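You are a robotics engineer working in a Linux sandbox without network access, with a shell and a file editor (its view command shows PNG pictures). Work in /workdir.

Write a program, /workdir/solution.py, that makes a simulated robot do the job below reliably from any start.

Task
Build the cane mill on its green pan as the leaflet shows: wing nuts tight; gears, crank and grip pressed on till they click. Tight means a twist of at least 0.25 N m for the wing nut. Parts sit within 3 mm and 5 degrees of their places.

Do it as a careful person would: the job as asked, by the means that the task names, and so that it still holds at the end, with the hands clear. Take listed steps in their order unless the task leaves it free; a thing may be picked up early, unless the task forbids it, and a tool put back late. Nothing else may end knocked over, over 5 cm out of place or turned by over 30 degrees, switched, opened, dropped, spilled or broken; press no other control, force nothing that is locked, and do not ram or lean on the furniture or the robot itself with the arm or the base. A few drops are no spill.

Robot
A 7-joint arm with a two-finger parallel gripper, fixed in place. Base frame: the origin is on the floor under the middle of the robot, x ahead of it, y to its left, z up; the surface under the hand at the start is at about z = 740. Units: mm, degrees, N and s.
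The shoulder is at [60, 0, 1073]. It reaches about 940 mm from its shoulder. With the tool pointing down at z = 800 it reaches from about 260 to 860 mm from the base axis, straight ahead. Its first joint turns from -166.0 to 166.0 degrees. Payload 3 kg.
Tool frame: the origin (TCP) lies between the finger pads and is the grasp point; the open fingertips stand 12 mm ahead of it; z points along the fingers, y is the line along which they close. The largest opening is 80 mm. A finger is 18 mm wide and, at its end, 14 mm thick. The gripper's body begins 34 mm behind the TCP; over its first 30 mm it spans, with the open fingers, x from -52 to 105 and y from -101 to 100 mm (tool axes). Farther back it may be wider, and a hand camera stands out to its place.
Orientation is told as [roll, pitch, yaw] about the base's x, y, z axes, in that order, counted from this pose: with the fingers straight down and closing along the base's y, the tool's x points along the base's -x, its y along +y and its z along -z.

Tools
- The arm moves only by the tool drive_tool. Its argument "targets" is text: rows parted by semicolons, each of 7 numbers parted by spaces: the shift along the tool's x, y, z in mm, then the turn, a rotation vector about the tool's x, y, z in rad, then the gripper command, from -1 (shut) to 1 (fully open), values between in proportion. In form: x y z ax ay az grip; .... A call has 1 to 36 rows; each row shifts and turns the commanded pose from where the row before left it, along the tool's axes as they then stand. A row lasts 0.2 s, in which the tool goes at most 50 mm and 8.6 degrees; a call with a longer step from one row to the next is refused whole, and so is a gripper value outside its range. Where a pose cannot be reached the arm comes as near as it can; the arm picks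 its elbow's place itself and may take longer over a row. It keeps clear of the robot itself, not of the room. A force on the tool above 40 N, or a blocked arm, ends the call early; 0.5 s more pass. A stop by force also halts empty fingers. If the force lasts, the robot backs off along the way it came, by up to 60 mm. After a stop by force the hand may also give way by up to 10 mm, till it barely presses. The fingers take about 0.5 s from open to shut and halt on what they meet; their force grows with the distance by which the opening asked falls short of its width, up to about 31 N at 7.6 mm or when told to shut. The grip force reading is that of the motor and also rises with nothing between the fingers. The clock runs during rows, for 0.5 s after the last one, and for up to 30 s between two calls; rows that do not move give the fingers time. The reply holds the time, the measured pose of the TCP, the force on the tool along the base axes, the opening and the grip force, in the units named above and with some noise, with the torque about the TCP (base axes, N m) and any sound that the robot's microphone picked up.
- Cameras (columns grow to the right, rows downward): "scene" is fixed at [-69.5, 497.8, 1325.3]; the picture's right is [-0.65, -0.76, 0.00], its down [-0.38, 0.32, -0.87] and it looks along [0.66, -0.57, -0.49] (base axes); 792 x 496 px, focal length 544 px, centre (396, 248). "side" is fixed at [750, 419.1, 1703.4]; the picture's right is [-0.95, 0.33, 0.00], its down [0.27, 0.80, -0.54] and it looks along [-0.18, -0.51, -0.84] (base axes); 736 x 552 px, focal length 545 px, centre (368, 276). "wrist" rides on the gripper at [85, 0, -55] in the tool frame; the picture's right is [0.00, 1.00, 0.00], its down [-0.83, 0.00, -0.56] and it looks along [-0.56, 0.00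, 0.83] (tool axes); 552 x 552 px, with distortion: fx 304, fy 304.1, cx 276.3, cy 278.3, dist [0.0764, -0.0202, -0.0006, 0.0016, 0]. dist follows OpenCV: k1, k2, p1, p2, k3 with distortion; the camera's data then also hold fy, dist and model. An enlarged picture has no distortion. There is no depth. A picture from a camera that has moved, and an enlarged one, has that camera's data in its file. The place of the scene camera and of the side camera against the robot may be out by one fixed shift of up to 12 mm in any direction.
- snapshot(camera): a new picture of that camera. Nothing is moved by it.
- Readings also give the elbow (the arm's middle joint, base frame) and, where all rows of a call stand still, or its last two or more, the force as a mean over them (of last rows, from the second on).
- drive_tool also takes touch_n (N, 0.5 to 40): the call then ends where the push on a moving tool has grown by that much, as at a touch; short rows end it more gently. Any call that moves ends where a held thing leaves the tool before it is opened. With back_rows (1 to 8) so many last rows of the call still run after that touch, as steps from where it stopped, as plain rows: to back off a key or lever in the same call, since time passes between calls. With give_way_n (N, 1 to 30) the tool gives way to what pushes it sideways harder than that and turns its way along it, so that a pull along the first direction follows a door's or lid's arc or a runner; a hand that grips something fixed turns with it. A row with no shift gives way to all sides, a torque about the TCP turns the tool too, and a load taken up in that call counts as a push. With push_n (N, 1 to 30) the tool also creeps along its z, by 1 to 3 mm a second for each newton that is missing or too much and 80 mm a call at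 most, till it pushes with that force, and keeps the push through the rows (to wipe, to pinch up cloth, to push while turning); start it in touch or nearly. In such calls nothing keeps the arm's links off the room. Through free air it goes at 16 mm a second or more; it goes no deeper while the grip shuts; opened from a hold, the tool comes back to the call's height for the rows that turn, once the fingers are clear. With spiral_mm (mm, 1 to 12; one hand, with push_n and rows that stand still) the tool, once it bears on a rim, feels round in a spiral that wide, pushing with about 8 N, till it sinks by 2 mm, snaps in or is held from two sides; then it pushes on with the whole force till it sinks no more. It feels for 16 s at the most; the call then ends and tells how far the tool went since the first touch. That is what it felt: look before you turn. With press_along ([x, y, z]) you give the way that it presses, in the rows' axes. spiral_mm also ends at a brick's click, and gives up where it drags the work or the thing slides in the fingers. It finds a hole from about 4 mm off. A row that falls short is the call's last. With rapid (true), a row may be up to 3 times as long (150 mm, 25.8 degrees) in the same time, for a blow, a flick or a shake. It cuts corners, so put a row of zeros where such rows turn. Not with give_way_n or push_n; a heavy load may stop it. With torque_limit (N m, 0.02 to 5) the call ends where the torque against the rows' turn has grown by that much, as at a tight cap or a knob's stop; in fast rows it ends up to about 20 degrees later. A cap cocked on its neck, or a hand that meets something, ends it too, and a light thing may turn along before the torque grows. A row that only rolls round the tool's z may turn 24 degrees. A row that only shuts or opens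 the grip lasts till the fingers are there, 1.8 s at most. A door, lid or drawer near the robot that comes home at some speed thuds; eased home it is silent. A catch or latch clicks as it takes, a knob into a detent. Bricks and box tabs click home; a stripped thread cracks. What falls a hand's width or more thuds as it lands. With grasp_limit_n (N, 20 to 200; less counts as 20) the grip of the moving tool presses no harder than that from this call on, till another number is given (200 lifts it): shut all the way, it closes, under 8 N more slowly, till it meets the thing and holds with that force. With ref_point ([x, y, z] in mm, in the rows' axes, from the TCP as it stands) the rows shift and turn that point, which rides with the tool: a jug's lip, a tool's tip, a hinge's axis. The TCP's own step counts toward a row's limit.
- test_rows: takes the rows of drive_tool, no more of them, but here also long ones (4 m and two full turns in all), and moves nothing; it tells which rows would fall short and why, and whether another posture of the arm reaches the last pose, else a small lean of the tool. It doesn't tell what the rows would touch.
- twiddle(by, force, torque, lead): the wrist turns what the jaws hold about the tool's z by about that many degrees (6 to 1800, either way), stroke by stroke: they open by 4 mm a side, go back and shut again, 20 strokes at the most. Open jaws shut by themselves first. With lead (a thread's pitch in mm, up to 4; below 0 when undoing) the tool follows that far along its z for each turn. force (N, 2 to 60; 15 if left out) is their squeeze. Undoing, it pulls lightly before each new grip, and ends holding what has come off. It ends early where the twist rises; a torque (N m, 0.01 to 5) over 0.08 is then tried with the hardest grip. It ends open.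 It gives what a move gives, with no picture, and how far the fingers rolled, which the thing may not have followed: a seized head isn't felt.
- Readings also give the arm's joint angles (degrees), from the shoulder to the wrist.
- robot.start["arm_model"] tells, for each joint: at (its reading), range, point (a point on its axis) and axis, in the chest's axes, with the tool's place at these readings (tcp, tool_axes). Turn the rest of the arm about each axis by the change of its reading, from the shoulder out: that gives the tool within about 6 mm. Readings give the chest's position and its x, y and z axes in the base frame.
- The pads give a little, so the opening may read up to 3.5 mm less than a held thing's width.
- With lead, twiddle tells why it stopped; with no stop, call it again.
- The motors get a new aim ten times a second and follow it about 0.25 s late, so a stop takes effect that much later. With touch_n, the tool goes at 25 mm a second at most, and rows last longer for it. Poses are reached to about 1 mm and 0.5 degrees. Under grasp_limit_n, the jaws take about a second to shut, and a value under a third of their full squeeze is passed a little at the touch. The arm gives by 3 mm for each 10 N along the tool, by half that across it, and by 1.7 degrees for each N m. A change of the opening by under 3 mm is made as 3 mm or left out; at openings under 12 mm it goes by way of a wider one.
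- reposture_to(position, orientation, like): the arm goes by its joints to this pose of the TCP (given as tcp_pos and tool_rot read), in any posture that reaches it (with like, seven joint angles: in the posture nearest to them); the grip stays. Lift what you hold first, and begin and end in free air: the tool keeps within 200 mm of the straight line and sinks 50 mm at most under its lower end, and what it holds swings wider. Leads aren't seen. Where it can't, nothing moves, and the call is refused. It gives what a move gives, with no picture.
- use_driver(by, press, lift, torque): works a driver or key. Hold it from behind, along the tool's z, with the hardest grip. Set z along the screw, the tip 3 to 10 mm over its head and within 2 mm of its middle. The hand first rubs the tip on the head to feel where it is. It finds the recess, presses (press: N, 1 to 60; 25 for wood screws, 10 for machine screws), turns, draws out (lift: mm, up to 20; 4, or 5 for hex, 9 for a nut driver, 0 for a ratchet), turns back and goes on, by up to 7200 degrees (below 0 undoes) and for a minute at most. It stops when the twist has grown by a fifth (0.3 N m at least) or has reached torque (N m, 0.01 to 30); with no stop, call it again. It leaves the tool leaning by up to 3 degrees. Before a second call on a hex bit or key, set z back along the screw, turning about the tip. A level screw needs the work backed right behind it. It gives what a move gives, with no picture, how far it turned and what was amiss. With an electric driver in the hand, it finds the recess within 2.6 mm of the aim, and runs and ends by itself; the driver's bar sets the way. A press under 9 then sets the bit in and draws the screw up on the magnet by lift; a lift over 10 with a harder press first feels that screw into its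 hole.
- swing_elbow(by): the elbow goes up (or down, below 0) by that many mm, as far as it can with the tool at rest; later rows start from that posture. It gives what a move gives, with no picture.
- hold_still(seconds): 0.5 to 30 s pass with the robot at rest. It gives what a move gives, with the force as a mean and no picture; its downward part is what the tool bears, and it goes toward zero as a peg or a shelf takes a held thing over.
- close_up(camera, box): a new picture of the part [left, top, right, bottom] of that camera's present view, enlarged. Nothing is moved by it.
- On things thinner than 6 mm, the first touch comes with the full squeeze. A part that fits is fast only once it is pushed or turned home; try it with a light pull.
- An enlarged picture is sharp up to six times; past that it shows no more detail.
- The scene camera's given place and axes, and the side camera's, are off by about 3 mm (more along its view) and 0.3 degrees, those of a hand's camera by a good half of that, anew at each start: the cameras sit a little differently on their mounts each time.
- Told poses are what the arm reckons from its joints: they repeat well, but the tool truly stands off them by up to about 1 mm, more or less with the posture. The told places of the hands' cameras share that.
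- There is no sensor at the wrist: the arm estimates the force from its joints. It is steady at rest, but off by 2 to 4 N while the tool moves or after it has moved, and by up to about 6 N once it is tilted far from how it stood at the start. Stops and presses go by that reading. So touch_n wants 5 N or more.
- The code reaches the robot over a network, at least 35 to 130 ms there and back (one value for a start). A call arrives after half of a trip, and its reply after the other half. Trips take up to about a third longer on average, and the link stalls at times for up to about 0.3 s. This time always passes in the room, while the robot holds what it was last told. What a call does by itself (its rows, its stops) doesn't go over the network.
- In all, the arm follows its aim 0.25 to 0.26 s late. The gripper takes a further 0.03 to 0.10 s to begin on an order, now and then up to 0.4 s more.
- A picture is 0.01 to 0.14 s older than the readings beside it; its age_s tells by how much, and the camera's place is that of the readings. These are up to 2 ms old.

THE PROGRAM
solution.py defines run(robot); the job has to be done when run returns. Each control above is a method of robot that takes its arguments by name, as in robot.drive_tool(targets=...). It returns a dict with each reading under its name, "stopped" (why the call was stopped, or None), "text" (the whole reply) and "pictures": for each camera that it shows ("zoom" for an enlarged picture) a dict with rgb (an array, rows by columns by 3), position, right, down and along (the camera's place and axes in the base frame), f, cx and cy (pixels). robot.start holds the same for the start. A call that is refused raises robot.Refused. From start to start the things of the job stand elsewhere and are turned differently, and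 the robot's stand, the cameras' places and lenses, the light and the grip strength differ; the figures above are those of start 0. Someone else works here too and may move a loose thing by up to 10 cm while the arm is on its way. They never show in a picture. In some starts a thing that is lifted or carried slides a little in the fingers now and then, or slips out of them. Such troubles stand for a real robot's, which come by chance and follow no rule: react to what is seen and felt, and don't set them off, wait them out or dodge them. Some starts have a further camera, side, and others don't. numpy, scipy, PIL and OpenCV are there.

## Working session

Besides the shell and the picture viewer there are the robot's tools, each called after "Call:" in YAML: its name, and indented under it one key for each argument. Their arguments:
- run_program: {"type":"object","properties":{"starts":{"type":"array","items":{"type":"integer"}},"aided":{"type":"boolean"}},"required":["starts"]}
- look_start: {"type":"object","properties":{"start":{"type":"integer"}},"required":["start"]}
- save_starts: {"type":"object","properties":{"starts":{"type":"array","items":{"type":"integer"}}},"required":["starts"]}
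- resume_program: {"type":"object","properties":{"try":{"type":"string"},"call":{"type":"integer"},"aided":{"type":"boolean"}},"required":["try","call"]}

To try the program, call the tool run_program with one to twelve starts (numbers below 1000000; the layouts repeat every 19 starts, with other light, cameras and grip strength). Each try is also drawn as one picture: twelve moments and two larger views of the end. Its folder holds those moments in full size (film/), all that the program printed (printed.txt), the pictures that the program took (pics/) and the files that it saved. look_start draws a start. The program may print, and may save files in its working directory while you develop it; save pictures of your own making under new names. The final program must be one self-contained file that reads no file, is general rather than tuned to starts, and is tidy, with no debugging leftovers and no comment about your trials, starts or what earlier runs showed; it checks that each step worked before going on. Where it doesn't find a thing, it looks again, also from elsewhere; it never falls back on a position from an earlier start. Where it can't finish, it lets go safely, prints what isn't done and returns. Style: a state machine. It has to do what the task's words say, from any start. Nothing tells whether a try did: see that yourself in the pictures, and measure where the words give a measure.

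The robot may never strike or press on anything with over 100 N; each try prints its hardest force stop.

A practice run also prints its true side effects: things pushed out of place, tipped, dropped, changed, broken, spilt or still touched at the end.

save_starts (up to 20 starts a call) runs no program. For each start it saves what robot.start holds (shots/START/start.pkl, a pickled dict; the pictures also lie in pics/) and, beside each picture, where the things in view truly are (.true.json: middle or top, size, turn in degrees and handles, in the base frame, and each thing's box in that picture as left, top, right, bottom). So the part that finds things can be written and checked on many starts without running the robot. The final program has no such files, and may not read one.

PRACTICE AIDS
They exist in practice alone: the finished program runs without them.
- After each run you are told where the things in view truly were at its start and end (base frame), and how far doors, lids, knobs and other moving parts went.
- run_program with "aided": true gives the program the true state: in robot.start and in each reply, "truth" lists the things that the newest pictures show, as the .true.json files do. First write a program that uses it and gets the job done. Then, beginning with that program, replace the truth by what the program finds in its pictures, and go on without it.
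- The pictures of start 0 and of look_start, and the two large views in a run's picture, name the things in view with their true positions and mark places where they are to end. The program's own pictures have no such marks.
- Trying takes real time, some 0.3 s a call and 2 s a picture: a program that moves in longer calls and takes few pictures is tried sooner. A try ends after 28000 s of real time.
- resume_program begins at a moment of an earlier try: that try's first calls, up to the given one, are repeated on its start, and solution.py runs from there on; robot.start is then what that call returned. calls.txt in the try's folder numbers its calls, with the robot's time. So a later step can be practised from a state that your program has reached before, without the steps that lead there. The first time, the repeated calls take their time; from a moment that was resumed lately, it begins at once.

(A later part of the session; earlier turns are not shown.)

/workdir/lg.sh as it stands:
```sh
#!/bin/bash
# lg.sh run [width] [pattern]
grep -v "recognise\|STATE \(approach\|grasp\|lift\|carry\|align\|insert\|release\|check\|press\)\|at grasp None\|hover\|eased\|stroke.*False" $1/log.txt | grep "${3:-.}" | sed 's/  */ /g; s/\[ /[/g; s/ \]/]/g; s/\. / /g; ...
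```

Call:
run_program:
  starts: [3,4,6,7]
  aided: true

```text
start 3: the program ran to its end; ended at 964 s after 679 calls; force stops 0; side effects: none; picture: runs/025_start3/film.png
truly, at the start (base frame, mm): side roller middle [536.0, 558.0, 810.0], turned 119.0 degrees; side roller middle [822.0, 397.0, 810.0], turned 133.0 degrees; drive roller middle [785.0, 94.0, 822.0], turned -59.0 degrees; spacer sleeve middle [617.0, 461.0, 796.0], turned -100.0 degrees; spacer sleeve middle [602.0, 382.0, 796.0], turned -100.0 degrees; mill bridge middle [701.0, -282.0, 750.0], turned -94.0 degrees; juice strainer middle [470.0, 258.0, 756.0], turned -143.0 degrees; wing nut middle [400.0, 202.0, 751.0], turned -141.0 degrees; wing nut middle [528.0, 419.0, 751.0], turned 108.0 degrees; brass gear middle [469.0, -416.0, 754.0], turned 171.0 degrees; steel gear middle [502.0, -137.0, 752.0], turned -14.0 degrees; steel gear middle [463.0, 6.0, 752.0], turned 18.0 degrees; mill crank middle [812.0, -310.0, 752.0], turned 72.0 degrees; crank grip middle [393.0, -286.0, 754.0], turned -81.0 degrees
truly, at the end (base frame, mm): side roller middle [632.0, 156.0, 852.0], turned 140.0 degrees; side roller middle [632.0, 44.0, 852.0], turned -120.0 degrees; drive roller middle [632.0, 100.0, 865.0], turned -78.0 degrees; spacer sleeve middle [632.0, -25.0, 828.0], turned -77.0 degrees; spacer sleeve middle [632.0, 225.0, 828.0], turned -169.0 degrees; mill bridge middle [632.0, 100.0, 886.0], turned 90.0 degrees; juice strainer middle [561.0, 100.0, 786.0], turned -162.0 degrees; wing nut middle [632.0, 225.0, 907.0], turned -127.0 degrees; wing nut middle [632.0, -25.0, 907.0], turned 51.0 degrees; brass gear middle [632.0, 99.0, 911.0], turned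 -155.0 degrees; steel gear middle [632.0, 44.0, 910.0], turned 41.0 degrees; steel gear middle [632.0, 156.0, 910.0], turned 78.0 degrees; mill crank middle [633.0, 45.0, 946.0], turned -90.0 degrees; crank grip middle [633.0, -12.0, 966.0], turned -37.0 degrees
Done.

start 4: the program ran to its end; ended at 2340 s after 1462 calls; force stops 1, the hardest at 42 N; side effects: none; picture: runs/025_start4/film.png
truly, at the start (base frame, mm): side roller middle [556.0, 314.0, 810.0], turned 91.0 degrees; side roller middle [444.0, 128.0, 810.0], turned 146.0 degrees; drive roller middle [758.0, 226.0, 822.0], turned -47.0 degrees; spacer sleeve middle [610.0, 527.0, 796.0], turned -91.0 degrees; spacer sleeve middle [609.0, 447.0, 796.0], turned -91.0 degrees; mill bridge middle [685.0, -242.0, 750.0], turned -85.0 degrees; juice strainer middle [409.0, 295.0, 756.0], turned 20.0 degrees; wing nut middle [563.0, 627.0, 751.0], turned 146.0 degrees; wing nut middle [726.0, 122.0, 751.0], turned 166.0 degrees; brass gear middle [594.0, -321.0, 754.0], turned 174.0 degrees; steel gear middle [777.0, 34.0, 752.0], turned 24.0 degrees; steel gear middle [482.0, -14.0, 752.0], turned -66.0 degrees; mill crank middle [582.0, -170.0, 761.0], turned -106.0 degrees; crank grip middle [470.0, -132.0, 754.0], turned 78.0 degrees
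truly, at the end (base frame, mm): side roller middle [632.0, 44.0, 852.0], turned 72.0 degrees; side roller middle [632.0, 156.0, 852.0], turned 173.0 degrees; drive roller middle [632.0, 100.0, 865.0], turned -106.0 degrees; spacer sleeve middle [632.0, -25.0, 828.0], turned 17.0 degrees; spacer sleeve middle [632.0, 224.0, 828.0], turned 174.0 degrees; mill bridge middle [632.0, 100.0, 886.0], turned 90.0 degrees; juice strainer middle [561.0, 100.0, 786.0], turned 111.0 degrees; wing nut middle [632.0, 225.0, 907.0], turned -136.0 degrees; wing nut middle [464.0, 349.0, 748.0], turned -35.0 degrees; brass gear middle [594.0, -321.0, 754.0], turned 174.0 degrees; steel gear middle [808.0, 117.0, 752.0], turned 25.0 degrees; steel gear middle [482.0, -14.0, 752.0], turned -66.0 degrees; mill crank middle [582.0, -170.0, 761.0], turned -106.0 degrees; crank grip middle [470.0, -132.0, 754.0], turned 78.0 degrees
Not done: wing nut, brass gear, steel gear, steel gear, crank, grip

start 6: the program ran to its end; ended at 952 s after 677 calls; force stops 0; side effects: none; picture: runs/025_start6/film.png
truly, at the start (base frame, mm): side roller middle [429.0, 312.0, 810.0], turned 85.0 degrees; side roller middle [757.0, 131.0, 810.0], turned -13.0 degrees; drive roller middle [756.0, 215.0, 822.0], turned 103.0 degrees; spacer sleeve middle [558.0, 394.0, 796.0], turned -107.0 degrees; spacer sleeve middle [534.0, 318.0, 796.0], turned -107.0 degrees; mill bridge middle [827.0, -321.0, 750.0], turned -74.0 degrees; juice strainer middle [698.0, 562.0, 756.0], turned -126.0 degrees; wing nut middle [436.0, 383.0, 751.0], turned -45.0 degrees; wing nut middle [599.0, 575.0, 751.0], turned 130.0 degrees; brass gear middle [622.0, -439.0, 754.0], turned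 59.0 degrees; steel gear middle [380.0, -283.0, 752.0], turned 142.0 degrees; steel gear middle [539.0, -259.0, 752.0], turned -148.0 degrees; mill crank middle [519.0, -128.0, 752.0], turned 116.0 degrees; crank grip middle [440.0, -180.0, 754.0], turned 13.0 degrees; peg board middle [546.0, 356.0, 754.0], turned -107.0 degrees
truly, at the end (base frame, mm): side roller middle [632.0, 106.0, 852.0], turned 153.0 degrees; side roller middle [632.0, -6.0, 852.0], turned -139.0 degrees; drive roller middle [632.0, 50.0, 865.0], turned 3.0 degrees; spacer sleeve middle [632.0, -76.0, 828.0], turned 76.0 degrees; spacer sleeve middle [632.0, 175.0, 828.0], turned 73.0 degrees; mill bridge middle [632.0, 50.0, 886.0], turned 90.0 degrees; juice strainer middle [562.0, 50.0, 786.0], turned 43.0 degrees; wing nut middle [632.0, 175.0, 907.0], turned -126.0 degrees; wing nut middle [632.0, -75.0, 907.0], turned -125.0 degrees; brass gear middle [632.0, 49.0, 911.0], turned 173.0 degrees; steel gear middle [632.0, 106.0, 910.0], turned 106.0 degrees; steel gear middle [632.0, -7.0, 910.0], turned -123.0 degrees; mill crank middle [633.0, -5.0, 947.0], turned -90.0 degrees; crank grip middle [633.0, -61.0, 967.0], turned -61.0 degrees
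Done.

start 7: the program ran to its end; ended at 943 s after 656 calls; force stops 1, the hardest at 40 N; side effects: none; picture: runs/025_start7/film.png
truly, at the start (base frame, mm): side roller middle [478.0, 389.0, 810.0], turned -116.0 degrees; side roller middle [724.0, -4.0, 810.0], turned -9.0 degrees; drive roller middle [714.0, 124.0, 822.0], turned 14.0 degrees; spacer sleeve middle [572.0, 333.0, 796.0], turned -93.0 degrees; spacer sleeve middle [567.0, 253.0, 796.0], turned -93.0 degrees; mill bridge middle [697.0, -429.0, 750.0], turned 113.0 degrees; juice strainer middle [843.0, 339.0, 756.0], turned 124.0 degrees; wing nut middle [364.0, 96.0, 751.0], turned 173.0 degrees; wing nut middle [376.0, 37.0, 751.0], turned 72.0 degrees; brass gear middle [327.0, -312.0, 754.0], turned 151.0 degrees; steel gear middle [376.0, -66.0, 752.0], turned -40.0 degrees; steel gear middle [358.0, -196.0, 752.0], turned 22.0 degrees; mill crank middle [706.0, -177.0, 752.0], turned 39.0 degrees; crank grip middle [506.0, -474.0, 754.0], turned 5.0 degrees; peg board middle [569.0, 293.0, 754.0], turned -93.0 degrees
truly, at the end (base frame, mm): side roller middle [582.0, 56.0, 852.0], turned -64.0 degrees; side roller middle [582.0, -56.0, 852.0], turned -16.0 degrees; drive roller middle [582.0, -1.0, 865.0], turned 60.0 degrees; spacer sleeve middle [582.0, -125.0, 828.0], turned 138.0 degrees; spacer sleeve middle [582.0, 126.0, 828.0], turned 117.0 degrees; mill bridge middle [582.0, 0.0, 886.0], turned 90.0 degrees; juice strainer middle [511.0, 0.0, 786.0], turned -45.0 degrees; wing nut middle [582.0, -125.0, 907.0], turned -126.0 degrees; wing nut middle [582.0, 125.0, 907.0], turned 45.0 degrees; brass gear middle [582.0, -1.0, 911.0],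 turned -158.0 degrees; steel gear middle [583.0, -56.0, 910.0], turned -84.0 degrees; steel gear middle [582.0, 57.0, 910.0], turned 107.0 degrees; mill crank middle [582.0, -55.0, 946.0], turned -90.0 degrees; crank grip middle [582.0, -112.0, 966.0], turned -14.0 degrees
Done.
```

```bash
cd /workdir; ls; wc -l src/*; ./lg.sh runs/025_start4 200 | head -300
```

```text
__pycache__
build.sh
dev.py
exp
lg.sh
lib0.py
mont.py
pics
resume.sh
runs
shots
solution.py
src
start0
stitch.py
tmp
   216 src/10_geometry.py
    67 src/15_hand.py
   202 src/20_parts.py
   167 src/30_vision.py
   132 src/35_finding.py
   174 src/40_arm.py
    74 src/50_scene.py
    35 src/55_steps.py
   436 src/60_planning.py
   305 src/70_eyes.py
   447 src/80_build.py
  2255 total
[0] find_mill 
[1] posture True [16.5 -23 -14.2 129.9 -4.7 84.1 4.6] [0.1 -21.9 0 129.7 0 84.2 0.1] (np.float64(0.42331822175977923), 0.4977246065088327)
[4] survey 
[6] leaflet 0.3 [894.8 127.3 740] -89.31 0.3 0.04
[21] posture True [-22.8 -20.3 -23.5 126.4 -7.8 84.5 1.5] [-49.4 -18.5 0 126.6 -1.1 83.8 -5] (np.float64(0.3227903374412437), 0.245251481789783)
[24] posture True [-0.2 -26.1 42.1 126 15.8 86.7 -9.6] [49.2 -18.6 0 126.7 1.1 83.8 5.1] (np.float64(0.47091647195865427), 0.27551292149981593)
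[34] posture True [12.3 -25.4 -32.1 128.5 -11.8 85.6 8.6] [-25.1 -21 0 128.9 -0.6 84.1 -2.8] (np.float64(1.2331338313478624), 0.010507503120960254)
[37] posture True [-0.4 -22.6 21.8 128.6 7.7 84.8 -4.2] [24.9 -21 0 128.9 0.6 84.1 2.9] (np.float64(0.577461307430074), 0.2585435550916815)
[39] left wing nut [722.6 121.7 751.2]
[41] doubt 2 [590.1 421.1 755]
[42] posture True [41.7 37.9 11.1 81.5 -39.1 78.7 -54.8] [52.2 37.3 -3 82.2 -31.1 75.5 -58.4] (np.float64(0.44051990548610415), 0.16622959087465156)
[48] posture True [-17 0.9 -59.3 108.5 -2.4 100.7 -6.1] [-75.8 0.7 -0.1 108.2 -2.9 100.9 -5.5] (np.float64(0.8955623642853179), 0.14903658995718444)
[51] posture True [45.2 0.7 30.7 108.4 2.8 100.8 5.7] [75.6 0.7 0.1 108.3 3 100.9 5.6] (np.float64(0.7109713258933168), 0.2756716149842559)
[54] posture True [-12.8 -5.1 -25 114.6 -3.4 100 -1.8] [-38.9 -4.6 0 114.5 -1.9 100 -3.5] (np.float64(0.8096599769382145), 0.19220983723470983)
[57] posture True [7.3 -5.3 30.4 114.4 3.4 100.3 1.6] [38.6 -4.6 0 114.5 1.9 100 3.6] (np.float64(0.6212805087209113), 0.36728352946465687)
[62] posture True [14 -7 -13.6 116.9 -1 99.8 1.4] [-0.1 -6.7 0 116.9 0 99.8 0] (np.float64(0.7173623398075928), 0.23305234952978543)
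[65] missing []
[75] calibrated [-0.7 1.2 -2 -0.3 -1.4 -0.2] [630.6 98.6 740.5]
[75] begin_step 
[75] locate_seat strainer
[75] choose strainer
[75] search strainer
[75] missing []
[75] choose strainer
[76] posture True [23.3 23.9 15.8 109.9 -1 80.8 10.3] [37.5 22.9 0.3 110 4.3 80.9 5.9] (np.float64(1.0903857195978677), 0.21261856256466444)
[79] confirm strainer 0.89 0.91 [-0.8 0.3 0.4] 0.21
[79] holes 0.4 1.0
[80] move 0.21 True grasp at [0 0 28] w 42 tilt [0.1] at [407.5 294 756.7]
[83] confirm strainer 0.84 0.49 [0.1 -0.3 -0.5] 1.05
[83] holes 0.21 0.85
[86] width 41.0 42 33.8 [0.2 1.4 -0.9]
[88] held 0.9 [-0.3 0.5 -0.3] [0.1 0 -0.3]
[92] carried True True tilt [0] 41.0 None
[93] held 0.91 [-2.6 -0.4 0] [0.2 0 0.1]
[98] held 0.88 [0.4 0.6 0.1] [0.3 0 -0.5]
[98] inserted stopped in row 6: 0.7 -0.4 0.5 [-0.1 0.8 1.4] [0 0.1 0.1] []
[104] confirm strainer 0.92 0.0 [0.3 -0.5 0.4] 0.04
[104] holes 0.38 1.0
[104] check True 0.59 0.43 0.03 False
[104] begin_step strainer
[104] locate_seat drive roller
[104] choose drive roller
[107] confirm drive roller 0.78 0.77 [-0.4 0.5 0.7] 0.22
[108] move 0.0 True grasp at [0 0 143] w 16 tilt [0.1] at [757.5 223.7 823.7]
[109] posture True [28.5 40.4 -14.6 77.6 10.2 62.8 71.2] [17.8 39.7 0 77.6 0 62.7 76.6] (np.float64(1.2564730058676057), 0.4917621099421146)
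[112] confirm drive roller 0.71 0.76 [-1 1.7 0] 0.95
[115] width 15.6 16 33.7 [1.2 1.3 -0.7]
[117] held 0.73 [-0.8 -1 0.1] [0.5 0.3 0]
[119] carried False True tilt [0] 0.0 stopped in row 4: the held thing left the tool; the commanded pose is now the measured one
[119] recover drive roller
[119] LOST stopped in row 4: the held thing left the tool; the commanded pose is now the measured one 0.0 [726.2 181.5 896.6]
[121] search drive roller
[124] missing []
[124] review drive roller
[126] confirm strainer 0.92 0.0 [-0.5 1 0.2] 0.1
[126] holes 0.36 1.0
[126] begin_step drive roller
[126] locate_seat drive roller
[126] choose drive roller
[128] confirm drive roller 0.83 0.78 [0 0.5 0.6] 0.48
[129] move 0.01 True grasp at [0 0 143] w 16 tilt [0.1] at [745.7 202.9 823.9]
[130] posture True [5.6 36.9 14.1 83.3 -9.5 61.1 -39] [16.6 36.1 0 83.5 -0.1 60.4 -44] (np.float64(0.7181656968214253), 0.26082447397396413)
[133] confirm drive roller 0.73 0.63 [-0.5 -1.4 0] 1.49
[136] width 15.7 16 33.9 [0.2 1.7 1.1]
[138] held 0.73 [0 0.4 -0.9] [0.3 0 0.7]
[140] posture True [19.9 13.1 -10.5 118.9 3.1 48.5 16.4] [9.8 13 0 118.9 0 48.5 18.9] (np.float64(0.6538862651176046), 0.27502960893428297)
[141] carried True True tilt [0.4] 15.7 None
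[142] held 0.72 [0.3 -1.6 0.6] [-0.6 0 0.7]
[147] held 0.71 [-0.5 0 0.4] [-0.2 0.1 0.5]
[147] inserted None 0.53 1.18 0.28 [-2.1 1.7 6.2] [0 0.2 0.1] []
[150] confirm drive roller 0.69 0.0 [-1.1 0.1 1.3] 0.66
[150] check True 0.76 1.32 0.24 False
[150] begin_step drive roller
[150] locate_seat side roller
[150] choose side roller
[154] confirm side roller 0.92 0.9 [-0.5 -0.4 0.9] 0.72
[155] move 0.07 True grasp at [0.4 0.1 129] w 12 tilt [7.4] at [442.2 126.7 811.4]
[158] confirm side roller 0.78 0.78 [-0.4 0.5 0.1] 2.07
[161] width 11.8 12 33.8 [-1 0.3 0.5]
[163] held 0.73 [0.1 -0.6 -0.1] [0 -0.3 -0.1]
[165] carried True True tilt [7.9] 11.8 None
[166] held 0.71 [-0.9 0.2 -0.1] [0 0.4 0.1]
[171] held 0.73 [0 0.2 -0.2] [0.3 -0.3 -0.1]
[171] inserted stopped in row 6: 0.89 0.59 0.42 [0.3 0.5 -3.9] [0 0.2 0.2] []
[174] confirm side roller 0.73 0.0 [-0.3 0 0.7] 0.74
[174] check True 0.52 0.66 0.47 False
[174] begin_step side roller
[174] locate_seat side roller
[174] choose side roller
[175] posture True [31.1 41.6 10.2 74.3 -17.5 97.2 -16.1] [39 41.2 -1 74.5 -11.5 96.2 -20] (np.float64(0.32684867441658927), 0.3473395328446517)
[177] confirm side roller 0.8 0.9 [-0.5 -0.4 0.8] 0.7
[178] move 0.0 True grasp at [0 0 129] w 12 tilt [0.1] at [554.5 312.7 811.2]
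[179] posture True [43.9 15.7 -11.9 118.7 4.1 45.8 69.1] [32.4 15.5 0 118.7 -0.2 45.8 72] (np.float64(0.510302033969468), 0.16939589477759862)
[182] confirm side roller 0.76 0.89 [-0.3 1 0.1] 2.96
[185] width 11.8 12 34.3 [1.4 1.1 0.4]
[187] held 0.73 [-0.6 -0.7 -0.1] [0.2 0.3 0.4]
[190] posture True [16.5 -19.3 -10.8 152.2 -5.6 46.3 66.9] [6 -18.7 0 152.1 -0.5 46.4 62.9] (np.float64(0.5288773229002194), 0.28747721740232485)
[194] carried True True tilt [0.4] 11.7 None
[195] held 0.69 [-0.2 -0.1 -0.8] [0.5 0.3 -0.2]
[200] held 0.72 [-0.2 0.1 0.4] [-0.8 -0.3 0]
[200] inserted stopped in row 6: 0.96 0.21 0.99 [-0.5 2.1 -1.8] [-0.1 0.2 0] []
[203] confirm side roller 0.76 0.0 [0.6 0.2 0.7] 0.82
[203] check True 1.19 0.74 0.81 False
[203] begin_step side roller
[203] locate_seat sleeve
[203] choose sleeve
[205] posture True [16.5 32.8 14.9 85.8 28.7 65.6 76.3] [25 32.5 3.9 84.9 34.8 68 73.4] (np.float64(1.0635706845595387), 0.13722466025147842)
[208] confirm sleeve 0.89 0.0 [-3.7 -0.2 4.2] 2.26
[209] move 1.25 True grasp at [0 0 95] w 22 tilt [0.1] at [607.5 446.5 796.4]
[212] confirm sleeve 0.93 0.94 [0 -0.7 -0.3] 5.81
[215] width 21.4 22 34.6 [0.3 1.3 0.4]
[217] held 0.93 [0.3 0.1 -0.7] [0 0.3 0.1]
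[218] posture True [43 11.7 -9.2 136 3.5 33.3 88.2] [30.9 11.4 2.5 136.4 -0.7 32.7 91.5] (np.float64(0.6605648915493711), 0.48701110094867894)
[221] carried True True tilt [0.5] 21.2 None
[222] held 0.89 [0.1 -1.7 -0.3] [0 -0.1 -0.2]
[227] held 0.83 [-0.1 0.3 0.3] [0.3 0.3 0.5]
[227] inserted None 0.45 9.47 0.4 [5.3 1.6 0.7] [0.1 0.2 0.1] []
[230] confirm sleeve 0.92 0.0 [-0.6 0.4 0.5] 1.4
[230] check True 0.54 0.45 0.29 False
[230] begin_step sleeve
[230] locate_seat sleeve
[230] choose sleeve
[234] confirm sleeve 0.41 0.0 [0.4 0.5 4] 0.36
[236] confirm sleeve 0.89 0.0 [-3.7 -1.1 3.8] 4.62
[237] move 1.36 True grasp at [-0.3 -0.3 95] w 22 tilt [7.6] at [608.3 526.3 796.1]
[238] posture True [32.2 42.8 15 82.2 -12.9 49.1 4.8] [43.8 41.7 0 82.6 0.1 48.1 -1.9] (np.float64(0.8406550427627798), 0.33657702481130475)
[241] confirm sleeve 0.9 0.92 [-0.1 -0.5 0.2] 7.18
[244] width 21.4 22 33.6 [0 1 1.2]
[246] held 0.93 [0.1 0.6 -0.7] [-0.2 0 0.4]
[247] posture True [1.1 -2.1 20.1 153.7 10.7 34.2 -143.2] [15 -2 6 153.9 9.8 33.8 -142.5] (np.float64(0.1286185498228652), 0.21771267862515872)
[250] carried True True tilt [7.3] 21.4 None
[251] held 0.92 [-2.3 -0.3 0] [0.1 0.1 0.7]
[256] held 0.91 [0.2 0 0.3] [-0.2 0.1 0.4]
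[256] inserted None 0.28 8.56 0.36 [-1.4 0 1] [0.1 -0.2 0.1] []
[259] confirm sleeve 0.92 0.0 [0.4 0.5 -0.7] 0.68
[259] check True 0.57 -0.73 0.5 False
[259] begin_step sleeve
[259] locate_seat bridge
[259] choose bridge
[261] posture True [-3 15 -15.7 121.1 -45.8 25.9 -98.5] [-15.2 14.5 -3 120.7 -51.1 27.7 -95.4] (np.float64(1.1785594463898024), 0.4028408211566883)
[263] confirm bridge 0.81 0.93 [0.5 0.7 0.6] 0.14
[264] move 3.74 True grasp at [-20.8 0 18.9] w 46 tilt [15.1] at [683.8 -243.9 750.7]
[265] posture True [-17.5 47.2 -12.3 84 25.2 60.3 43.4] [-28.4 46.4 1.8 84.6 13.5 57.9 49.4] (np.float64(0.49742328809133757), 0.13051198371601283)
[268] confirm bridge 0.85 0.92 [-0.2 1.2 0.1] 0.08
[271] width 45.9 46 34.2 [-0.5 1.7 0.5]
[273] held 0.81 [-1.2 0.2 -0.2] [0 0.4 0]
[277] posture True [-11.6 -17.2 11.1 165.5 -8.3 38.6 -17.7] [-1.5 -17 -0.1 165.4 -13.6 39 -14.1] (np.float64(0.5884315512302349), 0.28699688468109197)
[281] carried True True tilt [15.1] 45.8 None
[282] held 0.79 [-1.5 -2.1 -8.2] [-0.1 3.3 -0.1]
[284] carried True True tilt [18.3] 45.8 None
[285] held 0.79 [-0.5 -0.4 0.8] [0 -0.1 0]
[290] held 0.8 [-0.2 0.2 -0.3] [0 -0.1 0]
[290] inserted stopped in row 21: 0.39 -0.31 0.18 [-1.5 1.7 -0.7] [-0.2 -0.1 0.1] []
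[293] confirm bridge 0.81 0.0 [0.3 -0.5 0.3] 0.61
[293] check True 0.69 0.33 0.6 False
[293] begin_step bridge
[293] locate_seat wing nut
[293] choose wing nut
[297] confirm wing nut 0.81 0.57 [-0.4 0.9 -0.1] 0.13
[298] move 7.41 False grasp at [-1.1 0 15.3] w 20.0 tilt [22.5] at [724.2 120.3 751.6]
[300] posture True [-8.2 59.5 27.3 58.4 -14.1 86.9 -151.5] [6.5 56.3 1 58.5 7.1 86.3 -160.5] (np.float64(1.173560844349046), 0.13672844740859516)
[304] confirm wing nut 0.79 0.62 [1.4 0.3 -0.2] 0.22
[307] width 18.9 20.0 33.6 [0.9 0.1 -1.6]
[309] held 0.72 [1.6 -0.9 28.4] [4.7 74.1 2.8]
[309] set_down wing nut
[310] held 0.51 [1.9 -0.6 -0.9] [0.5 5.5 -0.5]
[312] set down stopped in row 18: 15.91 [-1.1 1 0.7]
[312] leave wing nut
[314] choose wing nut
[315] posture True [26.7 50.4 -13.4 76.1 -12.5 64.9 -124.3] [19.4 49.8 -2.9 75.6 -21.5 66.4 -120] (np.float64(1.392409091087499), 0.276001525635897)
[317] confirm wing nut 0.8 0.6 [-7.8 0.3 -0.1] 4.09
[318] move 8.36 False grasp at [-1.1 0 15.3] w 20.0 tilt [22.6] at [720.2 120.2 751.6]
[319] posture True [-0.7 60 13.1 60.8 -2.8 81 -156.3] [6.6 59.4 1 60.6 7.4 81.3 -160.5] (np.float64(0.6052365355667241), 0.2370331876827289)
[322] confirm wing nut 0.82 0.62 [-0.5 0.4 -0.4] 0.42
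[325] width 18.9 20.0 34.2 [-1.2 2.2 0]
[327] held 0.82 [-0.7 -1.6 -0.6] [0.2 -0.2 0.7]
[329] posture True [22.2 -3.9 13.5 136.2 28.6 54.4 -117.2] [35.2 -4 0.6 136.4 27.7 54.1 -116.4] (np.float64(1.3250583917244532), 0.19403417526030828)
[331] carried True False tilt [22.4] 18.9 None
[331] set_down wing nut
[332] held 0.81 [-0.2 -0.4 0.1] [0.1 -0.2 0.7]
[334] set down stopped in row 6: -0.88 [-0.7 0.6 2.2]
[334] leave wing nut
[336] choose wing nut
[337] posture True [77.1 20.7 -21.4 129.3 -29.9 51.4 -40.8] [57.9 19.5 -2.2 128.7 -37.2 54.5 -36.1] (np.float64(0.33046527194758396), 0.32050443340796236)
[339] confirm wing nut 0.83 0.85 [1.2 -1.3 -0.1] 0.09
[340] move 1.12 True grasp at [0 0 13.5] w 20.0 tilt [0.1] at [411 318.8 751.6]
[341] posture True [55.2 16 -11.7 142.1 8.3 22.3 81.5] [42.3 15.6 0 142.2 -0.1 22.1 87.2] (np.float64(0.2241305078533628), 0.32397287670231206)
[344] confirm wing nut 0.72 0.55 [-0.4 1.1 -0.2] 0.23
[347] width 18.9 20.0 34.4 [-0.3 2.2 0.6]
[349] held 0.78 [-0.4 -1.5 -0.1] [0 0 -1.1]
[350] posture True [5.7 27.1 24.1 134.2 -27.9 23.4 -37.5] [31 24.2 2.1 135.6 -2.3 20.3 -55.9] (np.float64(0.296497195823919), 0.2411676315242909)
[353] carried True True tilt [0] 18.9 None
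[354] held 0.56 [-0.7 -1.2 0.4] [-0.2 -2.9 6.1]
[356] carried True True tilt [2.9] 18.9 None
[357] held 0.63 [-0.7 -5.8 -9] [-2.3 -44.1 3.5]
[361] posture True [17 10.8 26 109.7 -1.2 92.7 -172.3] [41.4 9.7 0.2 109.8 2 92.6 -175.8] (np.float64(0.4813721479720856), 0.26591329153202514)
[363] carried True False tilt [32.2] 18.9 None
[363] set_down wing nut
[364] held 0.62 [-5.8 -4.9 20] [-3.9 -21.5 -3.1]
[366] set down stopped in row 1: 25.71 [-2 0.2 -1.8]
[366] leave wing nut
[368] choose wing nut
[369] posture True [78.8 20.2 -23.1 130.4 -29.4 50.5 -41.4] [58 19 -2.1 129.4 -37.3 54.3 -35.8] (np.float64(0.5689670405243795), 0.34805226154865)
[371] confirm wing nut 0.85 0.89 [-6.3 -6 -0.1] 5.53
[372] move 1.13 True grasp at [0 0 13.5] w 20.0 tilt [0.2] at [400.5 311.6 751.6]
[373] posture True [18.8 15.3 21.2 144.5 -14.4 21.4 -165.6] [42.4 14.3 0.1 144.6 0.4 21.1 -175.9] (np.float64(0.6515600892183988), 0.4645363147158303)
[376] confirm wing nut 0.81 0.76 [0.1 0.9 -0.2] 0.19
[379] width 18.9 20.0 34.4 [0.4 0.3 0.1]
[381] held 0.82 [0 -0.9 -0.4] [-0.1 -0.1 -0.6]
[382] carried False True tilt [0.2] 0.0 stopped in row 10: the held thing left the tool; the commanded pose is now the measured one
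[382] recover wing nut
[382] LOST stopped in row 10: the held thing left the tool; the commanded pose is now the measured one 0.0 [457.3 323.3 787.5]
[384] search wing nut
[385] posture True [48.1 -25.3 -10.1 154.2 -27.5 18.8 -148.8] [37.5 -25.3 1.7 155 -15.2 17.2 -157.6] (np.float64(0.5745537760378298), 0.09999999999997891)
[389] doubt 5 [249.3 196.6 755.5]
[390] posture True [21.2 -19.3 40.1 151.6 -6.3 72.7 -29.9] [60.5 -14.7 0.4 151.1 -16.3 74.7 -20.4] (np.float64(0.41396873966178027), 0.34508637467481)
[393] doubt 5 [461.7 339.7 755.5]
[396] doubt 5 [795.3 121.5 755.5]
[398] left steel gear [775.9 32 752.9]
[401] posture True [21.4 -23.5 -18.4 129.7 -6.3 84.4 6.7] [0 -21.9 0 129.6 0 84.2 0.1] (np.float64(0.6898315547557765), 0.45746036333715273)
[405] posture True [-22.8 -20.1 -23.2 126.2 -7.9 84.8 1.7] [-49.3 -18.5 0 126.6 -1.1 83.9 -5] (np.float64(0.6518352185001408), 0.2226258308164361)
[408] posture True [0.1 -25.9 42 125.9 15.6 86.5 -9.4] [49.3 -18.5 0 126.6 1.1 83.9 5.1] (np.float64(0.7007489802835591), 0.08033082508472202)
[412] posture True [12.4 -25.3 -32.2 128.5 -11.5 85.6 8.6] [-25 -21 0 128.9 -0.6 84.1 -2.7] (np.float64(0.5642247667837601), 0.4947643788233878)
[415] posture True [-2.1 -23.1 23.4 128.7 8.3 84.9 -4.9] [25 -21 0 128.9 0.6 84.1 2.9] (np.float64(0.5525939604911052), 0.09782119435562112)
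[418] doubt 5 [460.1 338.9 755.5]
[422] posture True [-32.3 0.8 -43.8 108.2 -2.3 101 -6] [-75.7 0.7 -0.1 108.2 -2.9 101 -5.5] (np.float64(0.5012798843186546), 0.28703691487007965)
[425] posture True [42.4 0.8 33.6 108.2 2.8 101.2 6.1] [75.7 0.7 0.1 108.2 3 101 5.6] (np.float64(1.6671368984778554), 0.20096486272235836)
[429] posture True [-15.2 -4.9 -22.9 114.3 -3 100.4 -1.9] [-38.7 -4.6 0 114.5 -1.9 100.1 -3.5] (np.float64(0.22952347947650523), 0.2970765850932733)
[432] posture True [10.9 -5 26.9 114.2 3.4 100.4 1.6] [38.7 -4.6 0 114.5 1.9 100.1 3.6] (np.float64(0.7688915228685899), 0.395605022889701)
[435] posture True [14.1 -6.9 -13.6 116.7 -0.9 100 1.2] [0 -6.7 0 116.8 0 99.9 0.1] (np.float64(0.3211415418724481), 0.14952178342487943)
[438] doubt 5 [451.3 347.7 755.5]
[439] posture True [24.3 31.2 18.1 90.6 -2.2 92.9 13.5] [38.8 30.1 0.3 90.4 4.9 93.1 7.9] (np.float64(0.4165347738742694), 0.2701547507367107)
[442] doubt 5 [847 261.4 755.5]
[445] missing ['wing nut']
[445] choose wing nut
[446] posture True [51.4 50.5 7.4 80.3 -54.6 42 -85] [62 50.2 -6.9 81.5 -41 36.8 -90.7] (np.float64(0.2909148159422992), 0.19391578328141681)
[448] confirm wing nut 0.84 0.88 [0.8 1.4 -0.2] 0.91
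[449] move 3.44 True grasp at [0 -0.8 17.9] w 48.6 tilt [15.1] at [563 625.4 751.5]
[450] posture True [32 57 25.2 77 -30.6 36.9 -169] [51 53.4 0 78.2 2 33.5 -185.8] (np.float64(0.25789280602709214), 0.20190040516760258)
[453] confirm wing nut 0.81 0.69 [-0.4 0.6 -0.2] 0.78
[456] width 46.5 48.6 34.0 [0.4 1.3 0.2]
[458] held 0.9 [-0.4 -0.5 -0.6] [-0.1 0.1 0.4]
[460] posture True [78.1 19.1 -41.9 131.8 29 50.5 15.1] [32 14 4 133.1 11.5 45.7 27.6] (np.float64(0.5785327580730167), 0.3814964966954372)
[463] carried True True tilt [15.3] 46.5 None
[464] held 0.89 [-2.5 -0.6 0.1] [2.7 0.1 -0.2]
[469] held 0.9 [0.4 -0.2 -0.2] [0 0 -0.1]
[469] inserted stopped in row 6: 0.38 7.93 0.15 [0.2 0.2 -0.2] [0.1 0 0.2] []
[472] confirm wing nut 0.83 0.0 [-0.2 0.2 -0.2] 0.5
[472] check True 0.27 8.26 0.1 False
[472] thread wing nut
[475] confirm wing nut 0.88 0.0 [0.2 -0.2 -0.2] 0.92
[553] stroke 179.3 True 0.84 -0.77
[555] confirm wing nut 0.82 0.0 [-0.2 -0.1 -0.3] 0.24
[555] check True 0.34 -1.05 0.25 True
[555] begin_step wing nut
[555] locate_seat wing nut
[555] choose wing nut
[555] search wing nut
[559] posture True [-13.3 -22.2 -31.5 126.4 -10.6 85.2 4.5] [-49.3 -18.5 0 126.6 -1.1 83.9 -5] (np.float64(1.5478468367162124), 0.2864193526400888)
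[562] posture True [-0.1 -26 41.9 126 15.8 86.6 -9.5] [49.3 -18.5 0 126.6 1.1 83.9 5.1] (np.float64(1.4144811078691708), 0.17116317374319856)
[566] posture True [12.4 -25.2 -32 128.4 -11.9 85.7 8.6] [-25 -21 0 128.9 -0.6 84.1 -2.7] (np.float64(0.7873857661143772), 0.13987718089453582)
[569] posture True [-0.3 -22.9 21.9 128.7 7.8 84.8 -4.3] [25 -21 0 128.9 0.6 84.1 2.9] (np.float64(0.4279191801209455), 0.019669174915283742)
[572] doubt 5 [460.4 339.7 755.5]
[576] posture True [-31.4 1 -44.8 108.1 -2.2 101.2 -6.2] [-75.7 0.7 -0.1 108.2 -2.9 101 -5.5] (np.float64(0.7007595019237336), 0.28690998330605844)
[579] posture True [43.1 0.6 32.9 108.3 2.6 100.9 6.1] [75.7 0.7 0.1 108.2 3 101 5.6] (np.float64(1.034587246849453), 0.20105480295252018)
[583] posture True [-14.6 -5 -23.4 114.4 -3.1 100.1 -2.2] [-38.7 -4.6 0 114.5 -1.9 100.1 -3.5] (np.float64(0.8588690729920765), 0.1909267312190781)
[586] posture True [3.3 -5.7 34.1 114.5 4.2 100.2 1.1] [38.7 -4.6 0 114.5 1.9 100.1 3.6] (np.float64(0.4626143523085872), 0.20102524172076755)
[592] posture True [15.8 -7.1 -15.2 116.9 -0.9 99.8 1.6] [0 -6.7 0 116.8 0 99.9 0.1] (np.float64(0.3539317858063481), 0.2970157228960722)
[595] doubt 5 [455.1 343.9 755.5]
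[596] posture True [23.7 31.6 18.4 90.1 -2.7 93.2 13.3] [38.3 30.2 0.3 90.2 4.7 93.2 7.5] (np.float64(0.658215064731786), 0.3402843692113579)
[599] doubt 5 [624 558.5 755.5]
[600] posture True [41.2 37.2 11.4 87.8 -50.3 43.2 -96.9] [54 36.5 -5.1 89.1 -38.5 38 -102.1] (np.float64(0.7658829544636382), 0.2701547507367126)
[602] doubt 5 [783.3 355.7 755.5]
[604] missing ['wing nut']
[604] choose wing nut
[604] search wing nut
[605] posture True [26.4 -24.2 -22.6 129.7 -8 84.7 8.1] [0 -21.9 0 129.6 0 84.2 0.1] (np.float64(0.639251296600934), 0.35884697905219654)
[609] posture True [-22.8 -20.3 -23.3 126.4 -7.9 84.6 1.7] [-49.3 -18.5 0 126.6 -1.1 83.9 -5] (np.float64(0.7237168594254296), 0.12826940329128567)
[612] posture True [0.1 -26.2 42.1 126 15.6 86.6 -9.4] [49.3 -18.5 0 126.6 1.1 83.9 5.1] (np.float64(0.855448321299849), 0.34134318935112495)
[616] posture True [12.6 -25.4 -32.2 128.5 -11.8 85.8 8.5] [-25 -21 0 128.9 -0.6 84.1 -2.7] (np.float64(0.8075215966442795), 0.22303566987918463)
[619] posture True [-0.7 -22.9 22.4 128.7 7.9 84.8 -4.2] [25 -21 0 128.9 0.6 84.1 2.9] (np.float64(1.192782929893309), 0.22163072163559092)
[622] doubt 5 [461.4 337.8 755.5]
[626] posture True [-32.3 0.9 -43.8 108.2 -2.5 101 -6.1] [-75.7 0.7 -0.1 108.2 -2.9 101 -5.5] (np.float64(0.36045639500667725), 0.09176032760268987)
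[629] posture True [42.4 0.4 33.6 108.5 2.7 100.7 5.9] [75.7 0.7 0.1 108.2 3 101 5.6] (np.float64(1.1869277516445662), 0.33830406558796805)
[633] posture True [-15.2 -5 -22.9 114.4 -2.9 100.3 -2.2] [-38.7 -4.6 0 114.5 -1.9 100.1 -3.5] (np.float64(0.37897333913790554), 0.36649787416546015)
[636] posture True [10.6 -5.4 27.3 114.6 3.3 100.2 1.9] [38.7 -4.6 0 114.5 1.9 100.1 3.6] (np.float64(0.4758593549282385), 0.26157204440108656)
[642] posture True [13.5 -6.9 -12.9 116.8 -0.9 99.9 1] [0 -6.7 0 116.8 0 99.9 0.1] (np.float64(0.2832412474990171), 0.2500382903268064)
[645] doubt 5 [451.8 348.8 755.5]
[646] posture True [24.5 31.4 18 90.2 -2.2 93 13.4] [38.8 30.3 0.3 90.1 4.9 93.3 7.9] (np.float64(0.5068278761319531), 0.16622959087463343)
[649] doubt 5 [623.3 557.7 755.5]
[650] posture True [41.2 37 11.2 88.2 -50.4 43 -96.7] [54 36.4 -5.1 89.4 -38.6 37.9 -102] (np.float64(0.896236098017076), 0.1940649600785127)
[652] doubt 5 [783.8 356.5 755.5]
[654] missing ['wing nut']
[654] choose wing nut
[654] search wing nut
[655] posture True [26.7 -24.2 -22.9 129.6 -8 84.7 8.3] [0 -21.9 0 129.6 0 84.2 0.1] (np.float64(0.5785945719892203), 0.36673004610637355)
[659] posture True [-22.7 -20.4 -23.4 126.4 -7.7 84.6 1.6] [-49.3 -18.5 0 126.6 -1.1 83.9 -5] (np.float64(0.46113003965223515), 0.3104687308438577)
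[662] posture True [-0.1 -26.5 42.3 126.2 15.7 86.4 -9.6] [49.3 -18.5 0 126.6 1.1 83.9 5.1] (np.float64(0.7636250465402467), 0.38261163842771007)
[666] posture True [12.9 -25.3 -32.4 128.5 -11.7 85.7 8.5] [-25 -21 0 128.9 -0.6 84.1 -2.7] (np.float64(0.8219383637406513), 0.3120878373702015)
[669] posture True [-1.8 -22.9 23.2 128.6 8 84.9 -4.7] [25 -21 0 128.9 0.6 84.1 2.9] (np.float64(0.9528744449384735), 0.2513187950821168)
```

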